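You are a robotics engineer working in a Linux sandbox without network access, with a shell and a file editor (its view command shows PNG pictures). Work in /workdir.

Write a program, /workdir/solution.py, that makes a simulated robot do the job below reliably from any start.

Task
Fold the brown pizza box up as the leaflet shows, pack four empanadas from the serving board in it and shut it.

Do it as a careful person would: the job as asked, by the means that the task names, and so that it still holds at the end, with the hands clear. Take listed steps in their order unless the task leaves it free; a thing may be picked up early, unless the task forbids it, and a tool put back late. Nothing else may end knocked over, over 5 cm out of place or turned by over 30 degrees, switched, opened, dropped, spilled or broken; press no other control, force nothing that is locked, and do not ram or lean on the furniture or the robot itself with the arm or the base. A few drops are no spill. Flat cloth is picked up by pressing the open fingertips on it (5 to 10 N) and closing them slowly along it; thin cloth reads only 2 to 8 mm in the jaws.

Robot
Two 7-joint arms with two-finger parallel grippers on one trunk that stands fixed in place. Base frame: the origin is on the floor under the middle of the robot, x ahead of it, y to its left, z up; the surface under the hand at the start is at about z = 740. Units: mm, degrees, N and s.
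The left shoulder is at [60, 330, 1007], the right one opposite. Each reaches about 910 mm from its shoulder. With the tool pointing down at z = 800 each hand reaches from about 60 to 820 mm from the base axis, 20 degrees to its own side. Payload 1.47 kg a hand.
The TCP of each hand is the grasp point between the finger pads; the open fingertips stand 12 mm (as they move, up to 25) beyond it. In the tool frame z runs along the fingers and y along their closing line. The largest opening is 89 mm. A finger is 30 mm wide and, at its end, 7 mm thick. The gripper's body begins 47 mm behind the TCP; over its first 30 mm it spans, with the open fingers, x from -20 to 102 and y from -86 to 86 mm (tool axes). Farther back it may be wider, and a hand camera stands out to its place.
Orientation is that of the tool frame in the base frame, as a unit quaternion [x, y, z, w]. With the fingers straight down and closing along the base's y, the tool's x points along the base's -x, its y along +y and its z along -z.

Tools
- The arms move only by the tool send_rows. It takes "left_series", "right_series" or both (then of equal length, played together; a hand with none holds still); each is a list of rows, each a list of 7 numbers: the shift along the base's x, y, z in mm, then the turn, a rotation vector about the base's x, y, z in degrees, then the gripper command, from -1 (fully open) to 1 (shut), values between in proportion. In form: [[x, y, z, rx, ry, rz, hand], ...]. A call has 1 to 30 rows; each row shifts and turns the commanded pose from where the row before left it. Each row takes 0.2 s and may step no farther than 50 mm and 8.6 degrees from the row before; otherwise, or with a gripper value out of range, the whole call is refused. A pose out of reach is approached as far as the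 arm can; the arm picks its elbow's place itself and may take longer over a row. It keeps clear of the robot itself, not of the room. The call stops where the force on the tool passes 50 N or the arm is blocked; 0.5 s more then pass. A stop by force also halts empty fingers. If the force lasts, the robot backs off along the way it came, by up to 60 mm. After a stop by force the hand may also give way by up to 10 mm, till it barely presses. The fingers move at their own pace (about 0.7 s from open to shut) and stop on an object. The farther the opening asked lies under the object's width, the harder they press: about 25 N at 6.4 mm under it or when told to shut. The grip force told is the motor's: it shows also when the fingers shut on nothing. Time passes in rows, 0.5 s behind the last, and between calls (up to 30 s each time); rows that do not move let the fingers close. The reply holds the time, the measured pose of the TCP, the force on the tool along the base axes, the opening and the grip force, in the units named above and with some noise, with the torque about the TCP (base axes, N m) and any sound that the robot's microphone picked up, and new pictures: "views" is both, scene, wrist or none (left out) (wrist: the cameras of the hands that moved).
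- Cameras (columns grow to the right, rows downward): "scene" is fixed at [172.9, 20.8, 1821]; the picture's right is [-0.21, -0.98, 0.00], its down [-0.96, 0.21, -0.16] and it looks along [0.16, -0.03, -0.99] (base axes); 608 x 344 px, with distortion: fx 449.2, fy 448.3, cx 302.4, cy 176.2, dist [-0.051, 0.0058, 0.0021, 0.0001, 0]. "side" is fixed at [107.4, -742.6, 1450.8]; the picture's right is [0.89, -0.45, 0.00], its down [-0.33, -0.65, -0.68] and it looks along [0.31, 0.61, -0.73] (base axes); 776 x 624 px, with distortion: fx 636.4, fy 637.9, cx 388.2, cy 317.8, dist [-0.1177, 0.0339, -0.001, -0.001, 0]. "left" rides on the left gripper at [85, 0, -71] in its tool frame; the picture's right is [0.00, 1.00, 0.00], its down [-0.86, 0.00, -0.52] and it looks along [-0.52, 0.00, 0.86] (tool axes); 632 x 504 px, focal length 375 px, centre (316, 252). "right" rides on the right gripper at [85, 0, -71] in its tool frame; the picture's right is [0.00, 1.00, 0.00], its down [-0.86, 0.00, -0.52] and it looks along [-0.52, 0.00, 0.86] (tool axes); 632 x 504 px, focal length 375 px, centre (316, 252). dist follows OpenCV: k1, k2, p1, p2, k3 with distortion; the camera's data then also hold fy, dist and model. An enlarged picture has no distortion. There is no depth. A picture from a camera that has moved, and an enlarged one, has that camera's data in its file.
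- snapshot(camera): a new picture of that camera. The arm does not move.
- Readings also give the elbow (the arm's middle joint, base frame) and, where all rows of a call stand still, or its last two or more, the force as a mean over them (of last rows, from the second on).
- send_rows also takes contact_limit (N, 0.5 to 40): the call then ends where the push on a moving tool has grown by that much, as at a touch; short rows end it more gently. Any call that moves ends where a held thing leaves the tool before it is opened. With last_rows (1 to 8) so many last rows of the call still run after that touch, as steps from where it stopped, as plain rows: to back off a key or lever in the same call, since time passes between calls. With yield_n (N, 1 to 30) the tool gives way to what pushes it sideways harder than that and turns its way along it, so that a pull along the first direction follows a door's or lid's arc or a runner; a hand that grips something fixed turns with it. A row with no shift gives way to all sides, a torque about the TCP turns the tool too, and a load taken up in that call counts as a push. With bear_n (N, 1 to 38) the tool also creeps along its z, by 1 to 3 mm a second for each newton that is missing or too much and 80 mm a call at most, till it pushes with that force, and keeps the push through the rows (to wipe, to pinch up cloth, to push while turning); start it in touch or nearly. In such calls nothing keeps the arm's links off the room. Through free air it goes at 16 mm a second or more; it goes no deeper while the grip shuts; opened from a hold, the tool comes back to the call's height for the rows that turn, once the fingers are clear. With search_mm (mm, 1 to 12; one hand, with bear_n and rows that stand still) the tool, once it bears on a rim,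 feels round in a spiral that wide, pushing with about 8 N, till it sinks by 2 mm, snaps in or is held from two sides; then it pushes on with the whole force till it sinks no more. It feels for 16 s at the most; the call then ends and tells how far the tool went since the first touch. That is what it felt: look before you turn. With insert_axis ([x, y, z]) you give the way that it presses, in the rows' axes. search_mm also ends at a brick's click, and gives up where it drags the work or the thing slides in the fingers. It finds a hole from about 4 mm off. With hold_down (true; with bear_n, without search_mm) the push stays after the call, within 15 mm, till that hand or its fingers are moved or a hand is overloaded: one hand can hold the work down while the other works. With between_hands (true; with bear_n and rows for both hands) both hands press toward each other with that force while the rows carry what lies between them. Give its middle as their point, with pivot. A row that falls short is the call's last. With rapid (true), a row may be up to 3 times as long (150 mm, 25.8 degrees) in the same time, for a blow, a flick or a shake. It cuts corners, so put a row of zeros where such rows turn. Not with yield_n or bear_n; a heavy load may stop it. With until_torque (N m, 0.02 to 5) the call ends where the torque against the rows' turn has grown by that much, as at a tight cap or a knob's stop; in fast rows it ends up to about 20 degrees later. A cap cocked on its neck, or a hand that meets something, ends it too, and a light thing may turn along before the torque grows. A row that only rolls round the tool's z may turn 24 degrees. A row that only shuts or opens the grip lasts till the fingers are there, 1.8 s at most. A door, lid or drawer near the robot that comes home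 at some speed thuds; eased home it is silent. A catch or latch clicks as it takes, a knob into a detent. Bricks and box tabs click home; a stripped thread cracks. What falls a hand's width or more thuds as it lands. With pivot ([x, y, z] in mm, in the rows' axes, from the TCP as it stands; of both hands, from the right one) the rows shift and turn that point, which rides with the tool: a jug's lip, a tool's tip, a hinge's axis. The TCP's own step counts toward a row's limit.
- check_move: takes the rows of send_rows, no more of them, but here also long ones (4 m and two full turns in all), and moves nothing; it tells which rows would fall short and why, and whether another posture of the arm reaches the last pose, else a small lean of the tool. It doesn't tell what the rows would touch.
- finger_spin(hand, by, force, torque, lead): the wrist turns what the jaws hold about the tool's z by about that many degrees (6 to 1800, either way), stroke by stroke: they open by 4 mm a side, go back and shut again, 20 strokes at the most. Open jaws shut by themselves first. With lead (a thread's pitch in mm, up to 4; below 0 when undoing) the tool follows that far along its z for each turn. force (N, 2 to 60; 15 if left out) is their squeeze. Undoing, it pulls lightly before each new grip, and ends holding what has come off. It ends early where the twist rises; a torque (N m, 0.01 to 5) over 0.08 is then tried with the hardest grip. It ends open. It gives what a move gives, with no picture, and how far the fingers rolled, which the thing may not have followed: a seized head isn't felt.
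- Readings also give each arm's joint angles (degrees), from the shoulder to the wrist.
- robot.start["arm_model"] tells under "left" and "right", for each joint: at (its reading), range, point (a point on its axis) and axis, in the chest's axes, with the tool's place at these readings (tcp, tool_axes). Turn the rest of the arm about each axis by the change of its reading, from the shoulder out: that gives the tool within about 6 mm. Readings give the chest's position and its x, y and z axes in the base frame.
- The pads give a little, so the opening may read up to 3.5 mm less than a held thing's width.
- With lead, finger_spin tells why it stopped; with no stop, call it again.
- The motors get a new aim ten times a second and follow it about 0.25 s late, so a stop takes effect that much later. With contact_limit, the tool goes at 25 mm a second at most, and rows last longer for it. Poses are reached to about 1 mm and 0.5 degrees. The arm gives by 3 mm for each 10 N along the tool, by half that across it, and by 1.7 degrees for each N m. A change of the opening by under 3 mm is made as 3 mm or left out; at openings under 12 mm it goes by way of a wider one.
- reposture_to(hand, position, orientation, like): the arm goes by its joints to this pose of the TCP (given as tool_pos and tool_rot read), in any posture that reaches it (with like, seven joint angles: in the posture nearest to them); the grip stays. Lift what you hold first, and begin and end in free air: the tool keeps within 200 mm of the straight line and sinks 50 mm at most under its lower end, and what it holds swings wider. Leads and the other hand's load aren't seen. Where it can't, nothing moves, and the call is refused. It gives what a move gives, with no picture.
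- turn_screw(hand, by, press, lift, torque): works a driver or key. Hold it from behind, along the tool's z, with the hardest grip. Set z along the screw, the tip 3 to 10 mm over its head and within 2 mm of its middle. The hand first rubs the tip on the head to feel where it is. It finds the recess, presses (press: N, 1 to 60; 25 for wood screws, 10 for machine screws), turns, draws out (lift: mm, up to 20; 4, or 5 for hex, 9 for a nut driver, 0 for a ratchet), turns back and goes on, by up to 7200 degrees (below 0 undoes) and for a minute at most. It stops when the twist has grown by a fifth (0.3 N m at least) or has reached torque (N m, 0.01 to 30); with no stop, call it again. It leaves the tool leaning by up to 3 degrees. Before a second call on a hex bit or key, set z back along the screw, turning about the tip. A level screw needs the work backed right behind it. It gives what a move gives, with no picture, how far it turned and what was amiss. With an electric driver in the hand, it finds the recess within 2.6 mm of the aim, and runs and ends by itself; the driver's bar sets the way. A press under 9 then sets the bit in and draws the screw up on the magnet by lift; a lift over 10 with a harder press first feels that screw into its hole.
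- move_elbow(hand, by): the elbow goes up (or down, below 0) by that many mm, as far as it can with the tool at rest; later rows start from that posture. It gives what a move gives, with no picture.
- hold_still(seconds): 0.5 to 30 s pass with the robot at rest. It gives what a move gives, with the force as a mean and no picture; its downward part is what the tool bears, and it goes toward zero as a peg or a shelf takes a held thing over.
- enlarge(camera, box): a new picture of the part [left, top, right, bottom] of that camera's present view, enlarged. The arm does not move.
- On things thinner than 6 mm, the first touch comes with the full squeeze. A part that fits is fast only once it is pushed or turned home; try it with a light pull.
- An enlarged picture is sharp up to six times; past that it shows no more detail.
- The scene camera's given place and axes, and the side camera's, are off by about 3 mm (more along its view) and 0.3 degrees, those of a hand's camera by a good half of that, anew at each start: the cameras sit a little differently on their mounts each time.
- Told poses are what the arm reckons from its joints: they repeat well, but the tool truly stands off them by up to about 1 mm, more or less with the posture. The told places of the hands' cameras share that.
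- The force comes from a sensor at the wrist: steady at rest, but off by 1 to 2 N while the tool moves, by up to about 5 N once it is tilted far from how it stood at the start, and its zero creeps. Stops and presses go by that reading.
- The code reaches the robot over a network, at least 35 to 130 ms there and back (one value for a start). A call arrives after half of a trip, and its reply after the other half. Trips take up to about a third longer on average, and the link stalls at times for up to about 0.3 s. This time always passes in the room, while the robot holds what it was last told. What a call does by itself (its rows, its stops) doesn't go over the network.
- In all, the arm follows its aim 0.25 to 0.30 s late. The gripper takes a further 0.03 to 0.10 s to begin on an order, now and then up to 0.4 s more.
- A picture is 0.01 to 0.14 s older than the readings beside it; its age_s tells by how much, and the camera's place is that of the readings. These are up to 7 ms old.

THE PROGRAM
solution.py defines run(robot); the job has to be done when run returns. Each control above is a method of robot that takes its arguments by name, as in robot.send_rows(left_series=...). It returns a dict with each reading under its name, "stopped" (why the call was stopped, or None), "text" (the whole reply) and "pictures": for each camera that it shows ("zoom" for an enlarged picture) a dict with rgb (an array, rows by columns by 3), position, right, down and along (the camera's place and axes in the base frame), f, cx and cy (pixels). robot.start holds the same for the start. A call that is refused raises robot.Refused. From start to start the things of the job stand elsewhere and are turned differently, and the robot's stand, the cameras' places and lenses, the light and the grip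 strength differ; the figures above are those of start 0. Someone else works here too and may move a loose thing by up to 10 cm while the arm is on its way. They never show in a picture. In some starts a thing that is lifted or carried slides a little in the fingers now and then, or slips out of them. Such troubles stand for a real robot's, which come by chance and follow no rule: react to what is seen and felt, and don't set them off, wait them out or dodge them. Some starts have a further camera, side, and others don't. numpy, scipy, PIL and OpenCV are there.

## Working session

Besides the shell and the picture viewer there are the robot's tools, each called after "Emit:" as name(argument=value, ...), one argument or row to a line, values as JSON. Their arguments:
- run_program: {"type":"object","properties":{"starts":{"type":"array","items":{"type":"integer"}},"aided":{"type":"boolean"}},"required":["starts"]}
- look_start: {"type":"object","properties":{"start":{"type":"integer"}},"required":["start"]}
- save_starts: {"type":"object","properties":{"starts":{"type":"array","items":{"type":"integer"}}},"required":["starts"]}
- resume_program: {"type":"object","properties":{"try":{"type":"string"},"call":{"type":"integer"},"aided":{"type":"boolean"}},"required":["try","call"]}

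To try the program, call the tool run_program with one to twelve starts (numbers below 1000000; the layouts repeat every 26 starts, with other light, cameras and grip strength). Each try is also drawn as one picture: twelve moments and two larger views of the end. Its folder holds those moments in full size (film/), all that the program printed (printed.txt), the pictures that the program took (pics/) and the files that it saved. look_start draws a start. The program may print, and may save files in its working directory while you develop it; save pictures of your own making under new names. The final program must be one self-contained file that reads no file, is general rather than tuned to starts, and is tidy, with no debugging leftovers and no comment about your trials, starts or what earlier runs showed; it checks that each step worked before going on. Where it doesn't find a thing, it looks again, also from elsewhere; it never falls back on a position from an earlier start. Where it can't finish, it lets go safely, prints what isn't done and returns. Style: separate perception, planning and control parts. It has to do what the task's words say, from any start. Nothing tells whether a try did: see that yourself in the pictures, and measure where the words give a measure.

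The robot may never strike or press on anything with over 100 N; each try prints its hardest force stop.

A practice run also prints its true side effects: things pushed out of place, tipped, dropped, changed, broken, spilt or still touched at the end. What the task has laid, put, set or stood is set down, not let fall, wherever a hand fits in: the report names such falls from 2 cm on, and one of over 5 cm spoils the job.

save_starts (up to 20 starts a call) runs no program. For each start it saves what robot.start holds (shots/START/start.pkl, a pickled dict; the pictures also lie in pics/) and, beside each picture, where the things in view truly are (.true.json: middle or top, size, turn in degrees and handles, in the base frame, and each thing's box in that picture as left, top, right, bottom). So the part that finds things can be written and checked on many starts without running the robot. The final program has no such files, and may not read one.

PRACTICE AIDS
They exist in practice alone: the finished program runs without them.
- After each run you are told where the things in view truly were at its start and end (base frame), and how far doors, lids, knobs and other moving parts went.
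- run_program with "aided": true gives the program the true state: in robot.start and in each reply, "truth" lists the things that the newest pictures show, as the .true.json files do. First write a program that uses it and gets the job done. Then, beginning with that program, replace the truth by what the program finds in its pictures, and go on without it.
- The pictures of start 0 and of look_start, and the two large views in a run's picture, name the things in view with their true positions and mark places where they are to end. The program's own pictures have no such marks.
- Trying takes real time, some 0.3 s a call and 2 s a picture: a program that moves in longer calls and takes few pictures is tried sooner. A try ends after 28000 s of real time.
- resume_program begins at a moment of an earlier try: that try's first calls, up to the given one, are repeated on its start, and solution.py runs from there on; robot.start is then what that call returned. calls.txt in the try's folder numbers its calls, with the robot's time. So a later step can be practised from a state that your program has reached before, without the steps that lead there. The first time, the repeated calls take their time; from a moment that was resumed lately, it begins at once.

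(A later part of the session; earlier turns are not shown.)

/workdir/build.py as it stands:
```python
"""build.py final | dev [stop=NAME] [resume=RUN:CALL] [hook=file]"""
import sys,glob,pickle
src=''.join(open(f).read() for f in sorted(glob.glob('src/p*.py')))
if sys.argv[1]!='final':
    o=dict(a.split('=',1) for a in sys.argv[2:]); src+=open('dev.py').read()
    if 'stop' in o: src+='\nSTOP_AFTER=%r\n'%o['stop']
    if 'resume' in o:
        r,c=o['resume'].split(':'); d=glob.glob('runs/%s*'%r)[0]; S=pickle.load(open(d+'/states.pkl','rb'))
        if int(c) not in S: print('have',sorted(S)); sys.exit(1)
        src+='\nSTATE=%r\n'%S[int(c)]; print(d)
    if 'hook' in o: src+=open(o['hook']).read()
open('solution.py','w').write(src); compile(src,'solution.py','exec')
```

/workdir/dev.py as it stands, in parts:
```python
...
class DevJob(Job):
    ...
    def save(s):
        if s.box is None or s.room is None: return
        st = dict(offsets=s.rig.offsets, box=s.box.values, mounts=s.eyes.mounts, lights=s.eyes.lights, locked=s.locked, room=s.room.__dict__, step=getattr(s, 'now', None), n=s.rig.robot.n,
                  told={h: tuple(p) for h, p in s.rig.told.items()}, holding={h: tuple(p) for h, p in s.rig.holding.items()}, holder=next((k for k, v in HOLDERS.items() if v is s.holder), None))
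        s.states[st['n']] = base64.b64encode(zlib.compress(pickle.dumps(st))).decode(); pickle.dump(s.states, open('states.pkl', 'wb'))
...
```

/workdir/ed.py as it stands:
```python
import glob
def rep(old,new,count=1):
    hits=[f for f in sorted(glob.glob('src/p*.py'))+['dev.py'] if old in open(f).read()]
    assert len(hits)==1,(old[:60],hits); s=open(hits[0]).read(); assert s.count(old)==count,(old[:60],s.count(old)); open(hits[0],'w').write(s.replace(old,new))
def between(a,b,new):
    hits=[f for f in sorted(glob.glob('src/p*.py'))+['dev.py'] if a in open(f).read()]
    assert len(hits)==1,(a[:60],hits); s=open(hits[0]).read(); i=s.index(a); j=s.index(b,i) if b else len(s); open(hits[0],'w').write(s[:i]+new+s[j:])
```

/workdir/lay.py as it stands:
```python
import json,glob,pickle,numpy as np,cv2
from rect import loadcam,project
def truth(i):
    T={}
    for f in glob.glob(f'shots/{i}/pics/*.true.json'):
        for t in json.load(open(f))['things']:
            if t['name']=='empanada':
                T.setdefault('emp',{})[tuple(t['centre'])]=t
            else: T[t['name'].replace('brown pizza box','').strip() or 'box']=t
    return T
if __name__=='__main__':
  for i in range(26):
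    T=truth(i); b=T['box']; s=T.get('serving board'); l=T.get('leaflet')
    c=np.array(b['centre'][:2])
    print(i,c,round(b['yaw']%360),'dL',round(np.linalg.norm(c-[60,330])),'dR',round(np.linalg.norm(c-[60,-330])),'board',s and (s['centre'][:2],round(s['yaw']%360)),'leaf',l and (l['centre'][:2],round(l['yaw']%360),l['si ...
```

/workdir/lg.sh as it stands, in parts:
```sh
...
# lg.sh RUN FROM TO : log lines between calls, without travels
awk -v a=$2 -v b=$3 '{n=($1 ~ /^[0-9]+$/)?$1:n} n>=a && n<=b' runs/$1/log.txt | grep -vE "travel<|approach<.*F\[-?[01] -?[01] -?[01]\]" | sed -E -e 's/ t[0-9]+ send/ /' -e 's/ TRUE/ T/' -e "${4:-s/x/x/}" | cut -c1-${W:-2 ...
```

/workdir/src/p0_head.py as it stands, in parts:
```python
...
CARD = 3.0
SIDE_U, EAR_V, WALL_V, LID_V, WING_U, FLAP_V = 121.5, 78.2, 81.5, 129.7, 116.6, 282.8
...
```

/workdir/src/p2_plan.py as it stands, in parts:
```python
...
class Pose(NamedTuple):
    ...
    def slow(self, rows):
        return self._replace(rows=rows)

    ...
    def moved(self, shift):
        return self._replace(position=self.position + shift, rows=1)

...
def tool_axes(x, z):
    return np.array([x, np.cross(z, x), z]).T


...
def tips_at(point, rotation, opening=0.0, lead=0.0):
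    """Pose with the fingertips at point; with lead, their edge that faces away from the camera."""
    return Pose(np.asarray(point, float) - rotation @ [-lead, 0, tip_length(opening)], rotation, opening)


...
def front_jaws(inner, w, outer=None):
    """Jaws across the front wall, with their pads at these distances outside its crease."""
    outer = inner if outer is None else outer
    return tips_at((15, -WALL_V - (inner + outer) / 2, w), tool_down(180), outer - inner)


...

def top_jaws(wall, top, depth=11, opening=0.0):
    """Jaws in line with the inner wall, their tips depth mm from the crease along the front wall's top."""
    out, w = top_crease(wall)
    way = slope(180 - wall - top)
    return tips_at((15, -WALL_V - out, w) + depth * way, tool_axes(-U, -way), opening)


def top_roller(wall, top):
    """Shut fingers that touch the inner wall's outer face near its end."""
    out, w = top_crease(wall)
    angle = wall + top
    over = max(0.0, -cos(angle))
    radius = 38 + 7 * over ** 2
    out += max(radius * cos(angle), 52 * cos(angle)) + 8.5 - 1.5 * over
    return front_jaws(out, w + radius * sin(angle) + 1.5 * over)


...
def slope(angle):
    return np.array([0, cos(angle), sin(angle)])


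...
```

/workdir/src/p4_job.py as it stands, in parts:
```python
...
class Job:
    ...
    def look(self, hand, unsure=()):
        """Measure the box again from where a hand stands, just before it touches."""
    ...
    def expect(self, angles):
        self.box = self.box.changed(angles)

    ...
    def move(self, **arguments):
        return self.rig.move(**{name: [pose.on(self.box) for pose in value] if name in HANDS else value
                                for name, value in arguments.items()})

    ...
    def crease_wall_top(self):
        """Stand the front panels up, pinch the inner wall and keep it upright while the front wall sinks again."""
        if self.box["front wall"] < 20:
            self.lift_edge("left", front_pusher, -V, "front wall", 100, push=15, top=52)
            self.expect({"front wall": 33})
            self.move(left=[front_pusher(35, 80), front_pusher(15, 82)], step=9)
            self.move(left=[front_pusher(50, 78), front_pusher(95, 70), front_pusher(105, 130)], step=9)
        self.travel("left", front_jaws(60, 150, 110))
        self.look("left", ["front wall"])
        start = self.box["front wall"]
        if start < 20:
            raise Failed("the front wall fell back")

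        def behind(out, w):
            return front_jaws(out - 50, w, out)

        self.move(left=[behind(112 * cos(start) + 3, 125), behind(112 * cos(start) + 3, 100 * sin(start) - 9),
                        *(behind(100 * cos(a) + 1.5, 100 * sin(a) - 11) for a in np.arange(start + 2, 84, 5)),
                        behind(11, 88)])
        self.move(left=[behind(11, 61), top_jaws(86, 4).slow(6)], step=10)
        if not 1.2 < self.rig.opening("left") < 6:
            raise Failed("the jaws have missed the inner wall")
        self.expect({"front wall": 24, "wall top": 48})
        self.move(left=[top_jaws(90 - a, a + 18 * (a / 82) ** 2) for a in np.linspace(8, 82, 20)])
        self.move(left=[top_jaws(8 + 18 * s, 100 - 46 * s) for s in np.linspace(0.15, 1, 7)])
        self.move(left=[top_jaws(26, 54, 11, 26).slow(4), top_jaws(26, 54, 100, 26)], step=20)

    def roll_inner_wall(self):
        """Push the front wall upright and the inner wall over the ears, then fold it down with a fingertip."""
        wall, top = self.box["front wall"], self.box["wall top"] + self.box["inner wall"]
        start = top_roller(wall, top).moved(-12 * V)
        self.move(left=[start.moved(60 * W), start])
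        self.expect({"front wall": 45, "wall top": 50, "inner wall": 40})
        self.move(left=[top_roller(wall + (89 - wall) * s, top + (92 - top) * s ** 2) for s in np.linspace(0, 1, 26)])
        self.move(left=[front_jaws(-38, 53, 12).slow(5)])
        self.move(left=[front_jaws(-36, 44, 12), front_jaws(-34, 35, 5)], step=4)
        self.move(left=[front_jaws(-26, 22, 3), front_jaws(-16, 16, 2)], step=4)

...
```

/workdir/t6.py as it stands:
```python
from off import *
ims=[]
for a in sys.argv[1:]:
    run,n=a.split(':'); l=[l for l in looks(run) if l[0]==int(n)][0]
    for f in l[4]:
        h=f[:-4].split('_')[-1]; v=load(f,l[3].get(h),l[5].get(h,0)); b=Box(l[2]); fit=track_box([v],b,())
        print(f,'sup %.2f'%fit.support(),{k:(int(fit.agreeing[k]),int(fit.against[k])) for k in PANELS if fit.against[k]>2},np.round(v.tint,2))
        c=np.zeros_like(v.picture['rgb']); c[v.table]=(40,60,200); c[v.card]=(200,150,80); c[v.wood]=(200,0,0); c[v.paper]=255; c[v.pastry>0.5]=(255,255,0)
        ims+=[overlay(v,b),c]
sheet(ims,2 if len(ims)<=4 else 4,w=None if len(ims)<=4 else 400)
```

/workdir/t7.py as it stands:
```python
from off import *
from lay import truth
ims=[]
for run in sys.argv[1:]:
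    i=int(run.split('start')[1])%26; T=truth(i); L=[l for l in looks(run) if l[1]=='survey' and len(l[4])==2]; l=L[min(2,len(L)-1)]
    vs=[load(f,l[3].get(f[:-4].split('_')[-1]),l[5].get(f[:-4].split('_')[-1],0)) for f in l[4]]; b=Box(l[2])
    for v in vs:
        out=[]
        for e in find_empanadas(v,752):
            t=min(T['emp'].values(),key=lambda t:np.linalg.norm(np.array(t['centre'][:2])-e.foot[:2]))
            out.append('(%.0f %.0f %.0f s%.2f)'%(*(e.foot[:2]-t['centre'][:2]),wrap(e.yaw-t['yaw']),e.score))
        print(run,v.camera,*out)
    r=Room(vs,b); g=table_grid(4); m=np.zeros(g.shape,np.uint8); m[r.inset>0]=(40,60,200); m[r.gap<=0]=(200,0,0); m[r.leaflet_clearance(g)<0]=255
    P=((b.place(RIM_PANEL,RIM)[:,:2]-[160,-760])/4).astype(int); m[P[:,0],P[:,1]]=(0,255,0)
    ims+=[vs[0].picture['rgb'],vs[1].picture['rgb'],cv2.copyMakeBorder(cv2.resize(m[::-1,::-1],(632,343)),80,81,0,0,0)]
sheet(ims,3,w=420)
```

Emit:
run_program(
  starts=[0,7,15,24,25,2],
  aided=true,
)

```text
start 0: the program ran to its end; ended at 738 s after 308 calls; force stops 0; side effects: none; picture: runs/039_start0/film.png
truly, at the start (base frame, mm): brown pizza box middle [403.0, -128.0, 741.0], turned 168.0 degrees; empanada middle [354.0, 238.0, 766.0], turned 140.0 degrees; brown pizza box inside top [402.0, -130.0, 743.0], turned 168.0 degrees; empanada middle [411.0, 289.0, 766.0], turned 133.0 degrees; empanada middle [306.0, 179.0, 766.0], turned 135.0 degrees; empanada middle [455.0, 351.0, 766.0], turned 142.0 degrees; brown pizza box left front ear middle [567.0, -53.0, 741.0], turned to -0.0 degrees (shut 90.0, open 0.0); leaflet middle [724.0, -73.0, 873.0], turned -79.0 degrees; brown pizza box left side middle [545.0, -159.0, 741.0], turned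 to 0.0 degrees (shut 90.0, open 0.0); brown pizza box front wall middle [425.0, -25.0, 741.0], turned to -0.0 degrees (shut 90.0, open 0.0); brown pizza box wall top middle [430.0, 2.0, 741.0], turned to -0.0 degrees (shut 90.0, open 0.0); serving board middle [383.0, 266.0, 746.0], turned 138.0 degrees; brown pizza box inner wall middle [436.0, 28.0, 741.0], turned to -0.0 degrees (shut 90.0, open 0.0); brown pizza box left back ear middle [523.0, -261.0, 741.0], turned to 0.0 degrees (shut 90.0, open 0.0); brown pizza box back wall middle [381.0, -232.0, 741.0], turned to -0.0 degrees (shut 90.0, open 0.0); brown pizza box right front ear middle [283.0, 7.0, 741.0], turned to -0.0 degrees (shut 90.0, open 0.0)
truly, at the end (base frame, mm): brown pizza box middle [363.0, -123.0, 742.0], turned -159.0 degrees; empanada middle [354.0, 238.0, 766.0], turned 140.0 degrees; brown pizza box inside top [363.0, -124.0, 743.0], turned -159.0 degrees; empanada middle [411.0, 289.0, 766.0], turned 133.0 degrees; empanada middle [306.0, 179.0, 766.0], turned 135.0 degrees; empanada middle [455.0, 351.0, 766.0], turned 142.0 degrees; brown pizza box inner wall middle [322.0, -17.0, 800.0], turned to 66.2 degrees (shut 90.0, open 0.0); brown pizza box right back ear middle [301.0, -233.0, 768.0], turned to 83.9 degrees (shut 90.0, open 0.0); brown pizza box left back ear middle [481.0, -164.0, 767.0], turned to 84.4 degrees (shut 90.0, open 0.0); brown pizza box wall top middle [320.0, -11.0, 776.0], turned to 4.3 degrees (shut 90.0, open 0.0); brown pizza box back wall middle [400.0, -222.0, 742.0], turned to -0.0 degrees (shut 90.0, open 0.0); brown pizza box right front ear middle [244.0, -80.0, 769.0], turned to 81.9 degrees (shut 90.0, open 0.0); brown pizza box front wall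 middle [327.0, -30.0, 758.0], turned to 41.5 degrees (shut 90.0, open 0.0); brown pizza box right side middle [247.0, -167.0, 766.0], turned to 83.7 degrees (shut 90.0, open 0.0); brown pizza box left side middle [478.0, -79.0, 766.0], turned to 86.4 degrees (shut 90.0, open 0.0); brown pizza box left front ear middle [422.0, -14.0, 767.0], turned to 85.3 degrees (shut 90.0, open 0.0)
truly, parts that move: brown pizza box left front ear turns from 90 (shut) to 0 (open) degrees: -0 at the start, -78.3 to 166.7 on the way, 85.3 at the end; brown pizza box left side turns from 90 (shut) to 0 (open) degrees: 0 at the start, 0 to 161 on the way, 86.4 at the end; brown pizza box front wall turns from 90 (shut) to 0 (open) degrees: -0 at the start, -0 to 92.3 on the way, 41.5 at the end; brown pizza box wall top turns from 90 (shut) to 0 (open) degrees: -0 at the start, -0.9 to 15.6 on the way, 4.3 at the end; brown pizza box inner wall turns from 90 (shut) to 0 (open) degrees: -0 at the start, -1.3 to 113 on the way, 66.2 at the end; brown pizza box left back ear turns from 90 (shut) to 0 (open) degrees: 0 at the start, -78.3 to 165.2 on the way, 84.4 at the end; brown pizza box back wall turns from 90 (shut) to 0 (open) degrees: -0 at the start, -0 to 0.5 on the way, -0 at the end; brown pizza box right front ear turns from 90 (shut) to 0 (open) degrees: -0 at the start, -75.9 to 166.4 on the way, 81.9 at the end
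Trouble with folding and locking the front wall: the inner wall won't go down
Trouble with folding and locking the front wall: the inner wall won't go down
Trouble with folding and locking the front wall: the inner wall won't go down
Trouble with folding and locking the front wall: the inner wall won't go down
Not done: folding and locking the front wall; raising the back wall; folding the lid's far wing; folding the lid's near wing; folding the lid's flap; packing four empanadas; shutting the box

start 7: the program ran to its end; ended at 672 s after 306 calls; force stops 1, the hardest at 55 N; side effects: none; picture: runs/039_start7/film.png
truly, at the start (base frame, mm): brown pizza box middle [390.0, -146.0, 741.0], turned 163.0 degrees; empanada middle [453.0, 289.0, 766.0], turned 56.0 degrees; brown pizza box inside top [390.0, -148.0, 743.0], turned 163.0 degrees; empanada middle [576.0, 200.0, 766.0], turned 58.0 degrees; empanada middle [389.0, 330.0, 766.0], turned 51.0 degrees; empanada middle [510.0, 238.0, 766.0], turned 49.0 degrees; brown pizza box left back ear middle [498.0, -290.0, 741.0], turned to 0.0 degrees (shut 90.0, open 0.0); brown pizza box left lid wing middle [457.0, -386.0, 741.0], turned to 0.0 degrees (shut 90.0, open 0.0); brown pizza box left side middle [529.0, -189.0, 741.0], turned to 0.0 degrees (shut 90.0, open 0.0); leaflet middle [725.0, -141.0, 873.0], turned -98.0 degrees; brown pizza box back wall middle [359.0, -247.0, 741.0], turned to -0.0 degrees (shut 90.0, open 0.0); brown pizza box lid middle [329.0, -343.0, 741.0], turned to 0.0 degrees (shut 90.0, open 0.0); brown pizza box left front ear middle [561.0, -87.0, 741.0], turned to -0.0 degrees (shut 90.0, open 0.0); serving board middle [484.0, 263.0, 746.0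], turned 54.0 degrees; brown pizza box lid flap middle [300.0, -435.0, 741.0], turned to 0.0 degrees (shut 90.0, open 0.0); brown pizza box front wall middle [422.0, -45.0, 741.0], turned to -0.0 degrees (shut 90.0, open 0.0)
truly, at the end (base frame, mm): brown pizza box middle [384.0, -198.0, 742.0], turned -172.0 degrees; empanada middle [453.0, 289.0, 766.0], turned 56.0 degrees; brown pizza box inside top [384.0, -199.0, 743.0], turned -172.0 degrees; empanada middle [576.0, 200.0, 766.0], turned 58.0 degrees; empanada middle [389.0, 330.0, 766.0], turned 51.0 degrees; empanada middle [510.0, 238.0, 766.0], turned 49.0 degrees; brown pizza box left back ear middle [491.0, -265.0, 767.0], turned to 83.3 degrees (shut 90.0, open 0.0); brown pizza box right back ear middle [300.0, -291.0, 767.0], turned to 84.4 degrees (shut 90.0, open 0.0); brown pizza box inner wall middle [370.0, -92.0, 802.0], turned to 67.6 degrees (shut 90.0, open 0.0); brown pizza box back wall middle [399.0, -302.0, 742.0], turned to -0.0 degrees (shut 90.0, open 0.0); brown pizza box left side middle [506.0, -181.0, 766.0], turned to 85.9 degrees (shut 90.0, open 0.0); brown pizza box right side middle [263.0, -215.0, 766.0], turned to 86.8 degrees (shut 90.0, open 0.0); brown pizza box wall top middle [368.0, -82.0, 779.0], turned to 5.0 degrees (shut 90.0, open 0.0); brown pizza box lid middle [413.0, -402.0, 741.0], turned to 0.0 degrees (shut 90.0, open 0.0); brown pizza box left front ear middle [466.0, -105.0, 768.0], turned to 85.3 degrees (shut 90.0, open 0.0); brown pizza box right front ear middle [280.0, -131.0, 767.0], turned to 85.0 degrees (shut 90.0, open 0.0)
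truly, parts that move: brown pizza box left back ear turns from 90 (shut) to 0 (open) degrees: 0 at the start, -76 to 162.8 on the way, 83.3 at the end; brown pizza box left lid wing turns from 90 (shut) to 0 (open) degrees: 0 at the start, 0 to 0.1 on the way, 0.1 at the end; brown pizza box left side turns from 90 (shut) to 0 (open) degrees: 0 at the start, 0 to 160.4 on the way, 85.9 at the end; brown pizza box back wall turns from 90 (shut) to 0 (open) degrees: -0 at the start, -0 to 0.8 on the way, -0 at the end; brown pizza box lid turns from 90 (shut) to 0 (open) degrees: 0 at the start, -0.3 to 0 on the way, 0 at the end; brown pizza box left front ear turns from 90 (shut) to 0 (open) degrees: -0 at the start, -76.1 to 166.8 on the way, 85.3 at the end; brown pizza box lid flap turns from 90 (shut) to 0 (open) degrees: 0 at the start, 0 to 0 on the way, 0 at the end; brown pizza box front wall turns from 90 (shut) to 0 (open) degrees: -0 at the start, -0 to 92.1 on the way, 46.7 at the end
Trouble with folding and locking the front wall: the inner wall won't go down
Trouble with folding and locking the front wall: the inner wall won't go down
Trouble with folding and locking the front wall: the inner wall won't go down
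Trouble with folding and locking the front wall: a move was cut short: stopped in row 5 (left hand): the force on the tool passed its limit at 55 N (the readings are from after the stop); the commanded pose is now the measured one
Not done: folding and locking the front wall; raising the back wall; folding the lid's far wing; folding the lid's near wing; folding the lid's flap; packing four empanadas; shutting the box

start 15: the program ran to its end; ended at 710 s after 282 calls; force stops 0; side effects: none; picture: runs/039_start15/film.png
truly, at the start (base frame, mm): brown pizza box middle [424.0, -174.0, 741.0], turned -175.0 degrees; empanada middle [411.0, 253.0, 766.0], turned -144.0 degrees; brown pizza box inside top [424.0, -176.0, 743.0], turned -175.0 degrees; empanada middle [355.0, 305.0, 766.0], turned -135.0 degrees; empanada middle [455.0, 190.0, 766.0], turned -137.0 degrees; empanada middle [508.0, 136.0, 766.0], turned -142.0 degrees; brown pizza box left side middle [569.0, -161.0, 741.0], turned to 0.0 degrees (shut 90.0, open 0.0); brown pizza box back wall middle [434.0, -279.0, 741.0], turned to -0.0 degrees (shut 90.0, open 0.0); brown pizza box left back ear middle [578.0, -266.0, 741.0], turned to 0.0 degrees (shut 90.0, open 0.0); brown pizza box front wall middle [415.0, -68.0, 741.0], turned to -0.0 degrees (shut 90.0, open 0.0); brown pizza box left front ear middle [560.0, -54.0, 741.0], turned to -0.0 degrees (shut 90.0, open 0.0); brown pizza box wall top middle [412.0, -41.0, 741.0], turned to -0.0 degrees (shut 90.0, open 0.0); serving board middle [431.0, 223.0, 746.0], turned -139.0 degrees; brown pizza box inner wall middle [410.0, -15.0, 741.0], turned to -0.0 degrees (shut 90.0, open 0.0); brown pizza box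 lid middle [442.0, -379.0, 741.0], turned to 0.0 degrees (shut 90.0, open 0.0); brown pizza box right side middle [279.0, -187.0, 741.0], turned to 0.0 degrees (shut 90.0, open 0.0)
truly, at the end (base frame, mm): brown pizza box middle [380.0, -174.0, 742.0], turned -168.0 degrees; empanada middle [411.0, 253.0, 766.0], turned -144.0 degrees; brown pizza box inside top [380.0, -175.0, 743.0], turned -168.0 degrees; empanada middle [355.0, 305.0, 766.0], turned -135.0 degrees; empanada middle [455.0, 190.0, 766.0], turned -137.0 degrees; empanada middle [508.0, 136.0, 766.0], turned -142.0 degrees; brown pizza box inner wall middle [355.0, -62.0, 799.0], turned to 69.9 degrees (shut 90.0, open 0.0); brown pizza box right back ear middle [304.0, -273.0, 767.0], turned to 84.1 degrees (shut 90.0, open 0.0); brown pizza box left back ear middle [491.0, -231.0, 767.0], turned to 86.7 degrees (shut 90.0, open 0.0); brown pizza box wall top middle [354.0, -56.0, 775.0], turned to 1.3 degrees (shut 90.0, open 0.0); brown pizza box back wall middle [403.0, -277.0, 741.0], turned to -0.0 degrees (shut 90.0, open 0.0); brown pizza box front wall middle [358.0, -76.0, 757.0], turned to 40.5 degrees (shut 90.0, open 0.0); brown pizza box right front ear middle [271.0, -115.0, 767.0], turned to 84.7 degrees (shut 90.0, open 0.0); brown pizza box right side middle [260.0, -200.0, 766.0], turned to 87.2 degrees (shut 90.0, open 0.0); brown pizza box left front ear middle [454.0, -74.0, 768.0], turned to 83.9 degrees (shut 90.0, open 0.0); brown pizza box left side middle [500.0, -147.0, 766.0], turned to 85.6 degrees (shut 90.0, open 0.0)
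truly, parts that move: brown pizza box left side turns from 90 (shut) to 0 (open) degrees: 0 at the start, 0 to 160.7 on the way, 85.6 at the end; brown pizza box back wall turns from 90 (shut) to 0 (open) degrees: -0 at the start, -0 to 0.6 on the way, -0 at the end; brown pizza box left back ear turns from 90 (shut) to 0 (open) degrees: 0 at the start, -76.8 to 165.2 on the way, 86.7 at the end; brown pizza box front wall turns from 90 (shut) to 0 (open) degrees: -0 at the start, -0 to 92.1 on the way, 40.5 at the end; brown pizza box left front ear turns from 90 (shut) to 0 (open) degrees: -0 at the start, -76.8 to 165.6 on the way, 83.9 at the end; brown pizza box wall top turns from 90 (shut) to 0 (open) degrees: -0 at the start, -1.6 to 12.8 on the way, 1.3 at the end; brown pizza box inner wall turns from 90 (shut) to 0 (open) degrees: -0 at the start, -1.2 to 117 on the way, 69.9 at the end; brown pizza box lid turns from 90 (shut) to 0 (open) degrees: 0 at the start, 0 to 0 on the way, -0 at the end
Trouble with folding and locking the front wall: the inner wall won't go down
Trouble with folding and locking the front wall: the inner wall won't go down
Trouble with folding and locking the front wall: the inner wall won't go down
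Trouble with folding and locking the front wall: the inner wall won't go down
Not done: folding and locking the front wall; raising the back wall; folding the lid's far wing; folding the lid's near wing; folding the lid's flap; packing four empanadas; shutting the box

start 24: the program ran to its end; ended at 712 s after 319 calls; force stops 1, the hardest at 56 N; side effects: none; picture: runs/039_start24/film.png
truly, at the start (base frame, mm): brown pizza box middle [564.0, -193.0, 741.0], turned 156.0 degrees; empanada middle [513.0, 140.0, 766.0], turned -64.0 degrees; brown pizza box inside top [564.0, -195.0, 743.0], turned 156.0 degrees; empanada middle [580.0, 177.0, 766.0], turned -73.0 degrees; empanada middle [653.0, 199.0, 766.0], turned -66.0 degrees; empanada middle [722.0, 232.0, 766.0], turned -71.0 degrees; brown pizza box right back ear middle [389.0, -230.0, 741.0], turned to 0.0 degrees (shut 90.0, open 0.0); brown pizza box back wall middle [521.0, -290.0, 741.0], turned to -0.0 degrees (shut 90.0, open 0.0); brown pizza box right side middle [431.0, -134.0, 741.0], turned to 0.0 degrees (shut 90.0, open 0.0); serving board middle [615.0, 186.0, 746.0], turned -68.0 degrees; brown pizza box right lid wing middle [355.0, -330.0, 741.0], turned to 0.0 degrees (shut 90.0, open 0.0); brown pizza box lid middle [480.0, -382.0, 741.0], turned to -0.0 degrees (shut 90.0, open 0.0); brown pizza box right front ear middle [475.0, -36.0, 741.0], turned to -0.0 degrees (shut 90.0, open 0.0); brown pizza box front wall middle [607.0, -97.0, 741.0], turned to -0.0 degrees (shut 90.0, open 0.0); brown pizza box wall top middle [618.0, -72.0, 741.0], turned to -0.0 degrees (shut 90.0, open 0.0); brown pizza box left back ear middle [654.0, -349.0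, 741.0], turned to 0.0 degrees (shut 90.0, open 0.0)
truly, at the end (base frame, mm): brown pizza box middle [537.0, -86.0, 742.0], turned -160.0 degrees; empanada middle [513.0, 140.0, 766.0], turned -64.0 degrees; brown pizza box inside top [538.0, -88.0, 743.0], turned -160.0 degrees; empanada middle [580.0, 177.0, 766.0], turned -73.0 degrees; empanada middle [653.0, 199.0, 766.0], turned -66.0 degrees; empanada middle [722.0, 232.0, 766.0], turned -71.0 degrees; brown pizza box inner wall middle [498.0, 19.0, 800.0], turned to 70.0 degrees (shut 90.0, open 0.0); brown pizza box right back ear middle [475.0, -196.0, 767.0], turned to 83.5 degrees (shut 90.0, open 0.0); brown pizza box left back ear middle [655.0, -129.0, 767.0], turned to 83.9 degrees (shut 90.0, open 0.0); brown pizza box wall top middle [495.0, 26.0, 776.0], turned to 1.4 degrees (shut 90.0, open 0.0); brown pizza box back wall middle [574.0, -185.0, 742.0], turned to -0.0 degrees (shut 90.0, open 0.0); brown pizza box front wall middle [502.0, 7.0, 758.0], turned to 42.3 degrees (shut 90.0, open 0.0); brown pizza box right front ear middle [420.0, -42.0, 767.0], turned to 83.5 degrees (shut 90.0, open 0.0); brown pizza box right side middle [421.0, -129.0, 766.0], turned to 86.0 degrees (shut 90.0, open 0.0); brown pizza box left side middle [652.0, -43.0, 766.0], turned to 87.3 degrees (shut 90.0, open 0.0); brown pizza box lid middle [609.0, -279.0, 741.0], turned to 0.0 degrees (shut 90.0, open 0.0)
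truly, parts that move: brown pizza box right back ear turns from 90 (shut) to 0 (open) degrees: 0 at the start, -77.3 to 163.9 on the way, 83.5 at the end; brown pizza box back wall turns from 90 (shut) to 0 (open) degrees: -0 at the start, -0 to 0.9 on the way, -0 at the end; brown pizza box right side turns from 90 (shut) to 0 (open) degrees: 0 at the start, 0 to 160.8 on the way, 86 at the end; brown pizza box right lid wing turns from 90 (shut) to 0 (open) degrees: 0 at the start, 0 to 0.1 on the way, 0.1 at the end; brown pizza box lid turns from 90 (shut) to 0 (open) degrees: -0 at the start, -0.3 to -0 on the way, 0 at the end; brown pizza box right front ear turns from 90 (shut) to 0 (open) degrees: -0 at the start, -77.4 to 168 on the way, 83.5 at the end; brown pizza box front wall turns from 90 (shut) to 0 (open) degrees: -0 at the start, -0 to 91.8 on the way, 42.3 at the end; brown pizza box wall top turns from 90 (shut) to 0 (open) degrees: -0 at the start, -1.4 to 13.1 on the way, 1.4 at the end
Trouble with folding and locking the front wall: the inner wall won't go down
Trouble with folding and locking the front wall: the inner wall won't go down
Trouble with folding and locking the front wall: a move was cut short: stopped in row 6 (left hand): the force on the tool passed its limit at 56 N (the readings are from after the stop); the commanded pose is now the measured one
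Trouble with folding and locking the front wall: the inner wall won't go down
Not done: folding and locking the front wall; raising the back wall; folding the lid's far wing; folding the lid's near wing; folding the lid's flap; packing four empanadas; shutting the box

start 25: the program ran to its end; ended at 117 s after 63 calls; force stops 0; side effects: none; picture: runs/039_start25/film.png
truly, at the start (base frame, mm): brown pizza box middle [389.0, -224.0, 741.0], turned -167.0 degrees; empanada middle [457.0, 98.0, 766.0], turned -169.0 degrees; brown pizza box inside top [390.0, -225.0, 743.0], turned -167.0 degrees; empanada middle [452.0, 175.0, 766.0], turned -176.0 degrees; empanada middle [432.0, 248.0, 766.0], turned -167.0 degrees; empanada middle [474.0, 24.0, 766.0], turned -174.0 degrees; serving board middle [453.0, 139.0, 746.0], turned -171.0 degrees; brown pizza box front wall middle [365.0, -121.0, 741.0], turned to -0.0 degrees (shut 90.0, open 0.0); brown pizza box back wall middle [414.0, -327.0, 741.0], turned to -0.0 degrees (shut 90.0, open 0.0); brown pizza box left side middle [531.0, -190.0, 741.0], turned to 0.0 degrees (shut 90.0, open 0.0); brown pizza box wall top middle [359.0, -94.0, 741.0], turned to -0.0 degrees (shut 90.0, open 0.0); brown pizza box inner wall middle [353.0, -68.0, 741.0], turned to -0.0 degrees (shut 90.0, open 0.0); brown pizza box left front ear middle [506.0, -86.0, 741.0], turned to -0.0 degrees (shut 90.0, open 0.0); brown pizza box left back ear middle [555.0, -293.0, 741.0], turned to 0.0 degrees (shut 90.0, open 0.0); brown pizza box right side middle [248.0, -257.0, 741.0], turned to 0.0 degrees (shut 90.0, open 0.0); leaflet middle [693.0, -219.0, 873.0], turned -82.0 degrees
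truly, at the end (base frame, mm): brown pizza box middle [389.0, -224.0, 741.0], turned -167.0 degrees; empanada middle [457.0, 98.0, 766.0], turned -169.0 degrees; brown pizza box inside top [390.0, -225.0, 743.0], turned -167.0 degrees; empanada middle [452.0, 175.0, 766.0], turned -176.0 degrees; empanada middle [432.0, 248.0, 766.0], turned -167.0 degrees; empanada middle [474.0, 24.0, 766.0], turned -174.0 degrees; brown pizza box inner wall middle [353.0, -68.0, 741.0], turned to -0.0 degrees (shut 90.0, open 0.0); brown pizza box wall top middle [359.0, -94.0, 741.0], turned to -0.0 degrees (shut 90.0, open 0.0); brown pizza box front wall middle [365.0, -121.0, 741.0], turned to -0.0 degrees (shut 90.0, open 0.0); brown pizza box right front ear middle [223.0, -153.0, 741.0], turned to -0.0 degrees (shut 90.0, open 0.0); brown pizza box left front ear middle [506.0, -86.0, 741.0], turned to -0.0 degrees (shut 90.0, open 0.0); brown pizza box lid middle [437.0, -425.0, 741.0], turned to 0.0 degrees (shut 90.0, open 0.0); brown pizza box back wall middle [414.0, -327.0, 741.0], turned to -0.0 degrees (shut 90.0, open 0.0); brown pizza box lid flap middle [459.0, -518.0, 741.0], turned to 0.0 degrees (shut 90.0, open 0.0); brown pizza box right side middle [248.0, -257.0, 741.0], turned to 0.0 degrees (shut 90.0, open 0.0); brown pizza box left side middle [531.0, -190.0, 741.0], turned to 0.0 degrees (shut 90.0, open 0.0)
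truly, parts that move: brown pizza box front wall turns from 90 (shut) to 0 (open) degrees: -0 at the start, -0 to -0 on the way, -0 at the end; brown pizza box back wall turns from 90 (shut) to 0 (open) degrees: -0 at the start, -0 to -0 on the way, -0 at the end; brown pizza box left side turns from 90 (shut) to 0 (open) degrees: 0 at the start, 0 to 0 on the way, 0 at the end; brown pizza box wall top turns from 90 (shut) to 0 (open) degrees: -0 at the start, -0 to -0 on the way, -0 at the end; brown pizza box inner wall turns from 90 (shut) to 0 (open) degrees: -0 at the start, -0 to -0 on the way, -0 at the end; brown pizza box left front ear turns from 90 (shut) to 0 (open) degrees: -0 at the start, -0 to -0 on the way, -0 at the end; brown pizza box left back ear turns from 90 (shut) to 0 (open) degrees: 0 at the start, 0 to 0 on the way, 0 at the end; brown pizza box right side turns from 90 (shut) to 0 (open) degrees: 0 at the start, 0 to 0 on the way, 0 at the end
Trouble with folding the far side up: the box isn't as expected
Trouble with folding the far side up: the box isn't as expected
Trouble with folding the far side up: the box isn't as expected
Trouble with folding the far side up: the box isn't as expected
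Not done: folding the far side up; folding the near side up; folding the back ears in; folding the front ears in; folding and locking the front wall; raising the back wall; folding the lid's far wing; folding the lid's near wing; folding the lid's flap; packing four empanadas; shutting the box

start 2: the program ran to its end; ended at 695 s after 295 calls; force stops 0; side effects: none; picture: runs/039_start2/film.png
truly, at the start (base frame, mm): brown pizza box middle [370.0, -91.0, 741.0], turned 178.0 degrees; empanada middle [529.0, 251.0, 766.0], turned 107.0 degrees; brown pizza box inside top [370.0, -93.0, 743.0], turned 178.0 degrees; empanada middle [308.0, 194.0, 766.0], turned 100.0 degrees; empanada middle [457.0, 226.0, 766.0], turned 98.0 degrees; empanada middle [381.0, 216.0, 766.0], turned 105.0 degrees; brown pizza box left side middle [516.0, -96.0, 741.0], turned to 0.0 degrees (shut 90.0, open 0.0); brown pizza box left front ear middle [518.0, 12.0, 741.0], turned to -0.0 degrees (shut 90.0, open 0.0); brown pizza box left back ear middle [512.0, -201.0, 741.0], turned to 0.0 degrees (shut 90.0, open 0.0); brown pizza box front wall middle [373.0, 14.0, 741.0], turned to -0.0 degrees (shut 90.0, open 0.0); brown pizza box back wall middle [367.0, -197.0, 741.0], turned to -0.0 degrees (shut 90.0, open 0.0); brown pizza box wall top middle [374.0, 42.0, 741.0], turned to -0.0 degrees (shut 90.0, open 0.0); brown pizza box inner wall middle [375.0, 68.0, 741.0], turned to -0.0 degrees (shut 90.0, open 0.0); serving board middle [421.0, 222.0, 746.0], turned 103.0 degrees; brown pizza box left lid wing middle [499.0, -305.0, 741.0], turned to 0.0 degrees (shut 90.0, open 0.0); brown pizza box lid middle [364.0, -298.0, 741.0], turned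 to 0.0 degrees (shut 90.0, open 0.0)
truly, at the end (base frame, mm): brown pizza box middle [380.0, -111.0, 742.0], turned -165.0 degrees; empanada middle [529.0, 251.0, 766.0], turned 107.0 degrees; brown pizza box inside top [381.0, -113.0, 743.0], turned -165.0 degrees; empanada middle [308.0, 194.0, 766.0], turned 100.0 degrees; empanada middle [457.0, 226.0, 766.0], turned 98.0 degrees; empanada middle [381.0, 216.0, 766.0], turned 105.0 degrees; brown pizza box inner wall middle [350.0, 0.0, 798.0], turned to 66.9 degrees (shut 90.0, open 0.0); brown pizza box right back ear middle [309.0, -214.0, 767.0], turned to 85.0 degrees (shut 90.0, open 0.0); brown pizza box left back ear middle [495.0, -164.0, 767.0], turned to 84.2 degrees (shut 90.0, open 0.0); brown pizza box wall top middle [348.0, 6.0, 774.0], turned to 5.7 degrees (shut 90.0, open 0.0); brown pizza box back wall middle [408.0, -213.0, 742.0], turned to 0.0 degrees (shut 90.0, open 0.0); brown pizza box right front ear middle [269.0, -58.0, 767.0], turned to 84.8 degrees (shut 90.0, open 0.0); brown pizza box front wall middle [354.0, -14.0, 757.0], turned to 38.9 degrees (shut 90.0, open 0.0); brown pizza box right side middle [262.0, -143.0, 766.0], turned to 87.2 degrees (shut 90.0, open 0.0); brown pizza box left side middle [499.0, -79.0, 766.0], turned to 86.0 degrees (shut 90.0, open 0.0); brown pizza box left front ear middle [450.0, -8.0, 767.0], turned to 83.7 degrees (shut 90.0, open 0.0)
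truly, parts that move: brown pizza box left side turns from 90 (shut) to 0 (open) degrees: 0 at the start, 0 to 161 on the way, 86 at the end; brown pizza box left front ear turns from 90 (shut) to 0 (open) degrees: -0 at the start, -78.3 to 167.2 on the way, 83.7 at the end; brown pizza box left back ear turns from 90 (shut) to 0 (open) degrees: 0 at the start, -78.2 to 163.8 on the way, 84.2 at the end; brown pizza box front wall turns from 90 (shut) to 0 (open) degrees: -0 at the start, -0.3 to 91.7 on the way, 38.9 at the end; brown pizza box back wall turns from 90 (shut) to 0 (open) degrees: -0 at the start, -0 to 0.2 on the way, 0 at the end; brown pizza box wall top turns from 90 (shut) to 0 (open) degrees: -0 at the start, -0.1 to 17.2 on the way, 5.7 at the end; brown pizza box inner wall turns from 90 (shut) to 0 (open) degrees: -0 at the start, -1.4 to 112.6 on the way, 66.9 at the end; brown pizza box left lid wing turns from 90 (shut) to 0 (open) degrees: 0 at the start, 0 to 0 on the way, 0 at the end
Trouble with folding and locking the front wall: the inner wall won't go down
Trouble with folding and locking the front wall: the inner wall won't go down
Trouble with folding and locking the front wall: the inner wall won't go down
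Trouble with folding and locking the front wall: the inner wall won't go down
Not done: folding and locking the front wall; raising the back wall; folding the lid's far wing; folding the lid's near wing; folding the lid's flap; packing four empanadas; shutting the box
```

```bash
cd /workdir
awk '/STEP folding and lock/{p=1} p' runs/039_start15/log.txt | grep -v -E "lift_edge|travel|approach|hold<" | sed -E -e 's/ t[0-9]+ send/ /' -e 's/nbe=[0-9]+ ?//g' -e 's/fbe=[0-9]+ ?//g' | cut -c1-150 | head -36; head -30 runs/039_start25/log.txt | grep -v travel | cut -c1-120
```

```text
STEP folding and locking the front wall call 146 wall 589
  149 look box(378.2 -176.1 192.1) ns=84 fs=83 nfe=87 ffe=88 TRUE(378.0 -175.0 192.0) || ns=83 fs=82 nfe=86 
  156 look box(378.3 -176.2 192.2) ns=84 fs=83 nfe=87 ffe=88 front=2 TRUE(379.0 -176.0 192.0) || ns=83 fs=82 nfe=86 front=4 top=-2
163 *6 crease_wall_top<fold_front |l [1 -112 83] F[0 -2 1] o0.0 ffe=86 front=73 top=9 inner=8 
164 *17 crease_wall_top<fold_front |l [0 -201 131] F[0 0 0] o0.0 fs=82 front=34 
  167 look box(378.3 -176.3 192.3) ns=84 fs=83 nfe=87 ffe=88 front=35 TRUE(379.0 -176.0 192.0) || ns=83 fs=82 nfe=86 front=34
169 *14 crease_wall_top<fold_front |l [14 -67 88] F[0 -2 1] o50.8 g1.2 nfe=88 ffe=87 front=79 top=6 inner=5 
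170 *9 crease_wall_top<fold_front |l [15 -85 60] F[1 -1 0] o3.2 nfe=89 ffe=89 front=85 top=2 inner=2 
171 *20 crease_wall_top<fold_front |l [15 -133 19] F[3 -13 9] o3.2 nfe=86 ffe=84 front=15 top=13 inner=81 
172 *7 crease_wall_top<fold_front |l [14 -127 34] F[0 -3 3] o3.2 front=33 top=2 inner=44 
173 *9 crease_wall_top<fold_front |l [15 -142 121] F[0 -0 0] o25.6 fs=81 front=34 inner=40 
  176 look box(378.6 -175.0 192.1) ns=85 fs=83 nfe=87 ffe=88 front=26 top=50 TRUE(380.0 -175.0 192.0) || ns=83 fs=81 nfe=86 front=34 inner=40
178 *4 roll_inner_wall<fold_front |l [16 -159 59] F[-0 0 -0] o0.0 
179 *26 roll_inner_wall<fold_front |l [16 -43 54] F[1 -2 5] o0.0 ns=82 nfe=106 ffe=103 front=92 top=12 inner=82 
180 *5 roll_inner_wall<fold_front |l [16 -66 56] F[0 -0 4] o51.2 ns=83 nfe=86 ffe=84 front=51 top=10 inner=94 
181 *6 roll_inner_wall<fold_front |l [16 -65 39] F[0 -1 4] o42.4 ffe=86 front=72 top=9 inner=98 
182 *6 roll_inner_wall<fold_front |l [15 -63 28] F[-0 7 14] o31.6 g14.7 ns=85 front=68 inner=104 
183 *15 lock_front<fold_front |l [16 -69 11] F[0 1 7] o33.6 g7.5 ns=89 nfe=87 ffe=87 front=61 inner=111 
184 *3 lock_front<fold_front |l [15 -73 12] F[-0 2 7] o30.4 g10.1 front=55 top=8 
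185 *3 lock_front<fold_front |l [15 -77 11] F[-1 2 6] o30.0 g8.7 nfe=86 ffe=86 front=49 inner=112 
186 *3 lock_front<fold_front |l [15 -81 11] F[-0 2 6] o30.0 g8.6 nfe=85 ffe=85 front=45 inner=113 
187 *3 lock_front<fold_front |l [15 -85 10] F[-0 1 6] o30.0 g8.3 nfe=84 ffe=84 front=39 inner=114 
PRINT Trouble with folding and locking the front wall: the inner wall won't go down
188 *11 let_go |l [17 -89 147] F[0 0 0] o44.0 ns=87 fs=86 front=41 inner=69 
189 *7 release<let_go |r [3 67 42] F[-0 0 0] o88.4 STOP stopped in row 5 (right hand): the held thing left the tool; the commanded pose is now the mea
190 *3 release<let_go |r [3 68 137] F[-0 0 0] o88.4 ffe=84 
191 *11 let_go |r [3 86 274] F[-0 0 0] o88.4 
  196 survey box(378.3 -175.0 192.3) ns=88 fs=85 nfe=87 ffe=88 front=37 top=27 inner=45 TRUE(379.0 -175.0 192.0) || 
  199 look box(379.4 -174.0 192.2) ns=87 fs=85 nfe=87 ffe=88 front=38 top=26 inner=44 TRUE(379.0 -175.0 192.0) || ns=87 fs=86 nfe=84 ffe=84 front=41 i
  207 look box(380.9 -175.2 192.3) ns=87 fs=85 nfe=87 ffe=88 front=36 top=31 inner=44 TRUE(380.0 -175.0 192.0) || ns=87 fs=86 nfe=84 front=41 inner=69
209 *4 roll_inner_wall<fold_front |l [15 -126 66] F[0 0 0] o0.0 ffe=84 
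210 *26 roll_inner_wall<fold_front |l [15 -44 51] F[1 -1 3] o0.0 ns=86 nfe=89 ffe=89 front=88 top=5 inner=96 
211 *5 roll_inner_wall<fold_front |l [15 -68 54] F[0 0 3] o50.0 nfe=86 ffe=84 front=38 top=6 inner=106 
212 *6 roll_inner_wall<fold_front |l [15 -67 39] F[2 -2 6] o41.6 g1.5 ns=91 nfe=122 ffe=125 front=61 inner=114 
213 *6 roll_inner_wall<fold_front |l [15 -68 27] F[2 3 14] o30.8 ns=90 nfe=88 ffe=108 front=64 top=7 inner=113 
214 *15 lock_front<fold_front |l [15 -71 10] F[0 -0 7] o34.0 g7.8 ffe=88 front=60 
STEP folding the far side up call 0 wall 0
  4 survey box(385.9 -221.3 193.2)  TRUE(389.0 -224.0 193.0) || 
  SLIDE to 290.0 -280.0 204.0
  7 look box(386.7 -220.4 193.1)  TRUE(389.0 -224.0 193.0) || 
8 t20 send*3 approach<slide<place |l [0 -135 75] F[-0 0 -0] o0.0 
9 t23 send*14 approach<slide<place |l [0 -135 10] F[-0 -0 0] o0.0 
  12 look box(386.7 -220.4 193.1)  TRUE(389.0 -224.0 193.0) || 
PRINT Trouble with folding the far side up: the box isn't as expected
13 t30 send*11 let_go |l [0 -142 148] F[-0 0 0] o13.9 
14 t34 send*11 let_go |r [0 200 333] F[0 -0 -0] o13.9 
  20 survey box(386.8 -221.5 193.2) fbe=4 TRUE(389.0 -224.0 193.0) || 
  SLIDE to 290.0 -330.0 172.0
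  23 look box(387.1 -220.3 193.1) fbe=2 TRUE(389.0 -224.0 193.0) || 
24 t47 send*4 approach<slide<place |l [-1 -135 74] F[-0 0 -0] o0.0 
25 t50 send*14 approach<slide<place |l [-0 -135 9] F[-0 0 -0] o0.0 
  28 look box(387.1 -220.3 193.1) fbe=2 TRUE(389.0 -224.0 193.0) || 
```

```bash
cd /workdir; cat > /tmp/e.py <<'E'
from ed import *
between('''def top_jaws(wall, top, depth=11, opening=0.0):''','''def top_roller(wall, top):''','''def top_folder(wall, lean, opening, push=0.0):
    """Jaws astride the front panels: one fingertip inside the front wall, the other pad behind the inner wall."""
    tip = -WALL_V * V + CARD / 2 * W + 38 * slope(180 - wall) + (CARD / 2 - push) * slope(90 - wall)
    return tips_at(tip + 15 * U + opening / 2 * slope(180 - lean), tool_axes(-U, -slope(90 - lean)), opening)


''')
between('''        self.move(left=[behind(11, 61), top_jaws(86, 4).slow(6)], step=10)''','''    def roll_inner_wall(self):''','''        self.move(left=[behind(11, 40), top_folder(84, 0, 19).slow(5)], step=12)
        self.expect({"front wall": 24, "wall top": 48})
        self.move(left=[top_folder(84 - 78 * s, 20 * s ** 2, 19 - 3 * s, min(4, 12 * s))
                        for s in np.linspace(0.05, 1, 24)])
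        self.move(left=[top_folder(6 + 24 * s, 20 - 20 * s, 16 + 29 * s) for s in np.linspace(0.12, 1, 8)]
                  + [top_folder(30, 0, 45).moved(100 * W)], step=25)

''')
rep("self.move(left=[front_jaws(-38, 53, 12).slow(5)])","self.move(left=[front_jaws(-38, 53, 12).slow(8)])")
rep("front_jaws(-34, 35, 5)], step=4)","front_jaws(-34, 35, 5)], step=4)")
E
python3 /tmp/e.py; sed -i 's/np.round(v.tint,2)/np.round(v.light[0],2),v.light[1]/' t6.py; python3 t6.py 039_start25:12; cp my/m.png my/a.png; sed -i 's/l=L\[min(2,len(L)-1)\]/l=L[0]/' t7.py; python3 t7.py 039_start25; python3 - <<'E'
from PIL import Image
a=Image.open('/workdir/my/a.png'); b=Image.open('/workdir/my/m.png'); a=a.resize((840,335))
c=Image.new('RGB',(1260,670)); c.paste(a,(0,0)); c.paste(b,(0,335)); c.save('/workdir/my/m.png')
E
python3 build.py dev stop=locking resume=039_start15:146
```

```text
runs/039_start25/pics/016_right.png sup 1.00 {} [-0.3   0.26] 99.841675
039_start25 left (-2 3 0 s0.87) (-2 2 -1 s0.85) (-1 1 0 s0.84) (0 3 1 s0.83)
039_start25 right (1 8 3 s0.45) (3 12 7 s0.43)
runs/039_start15
```

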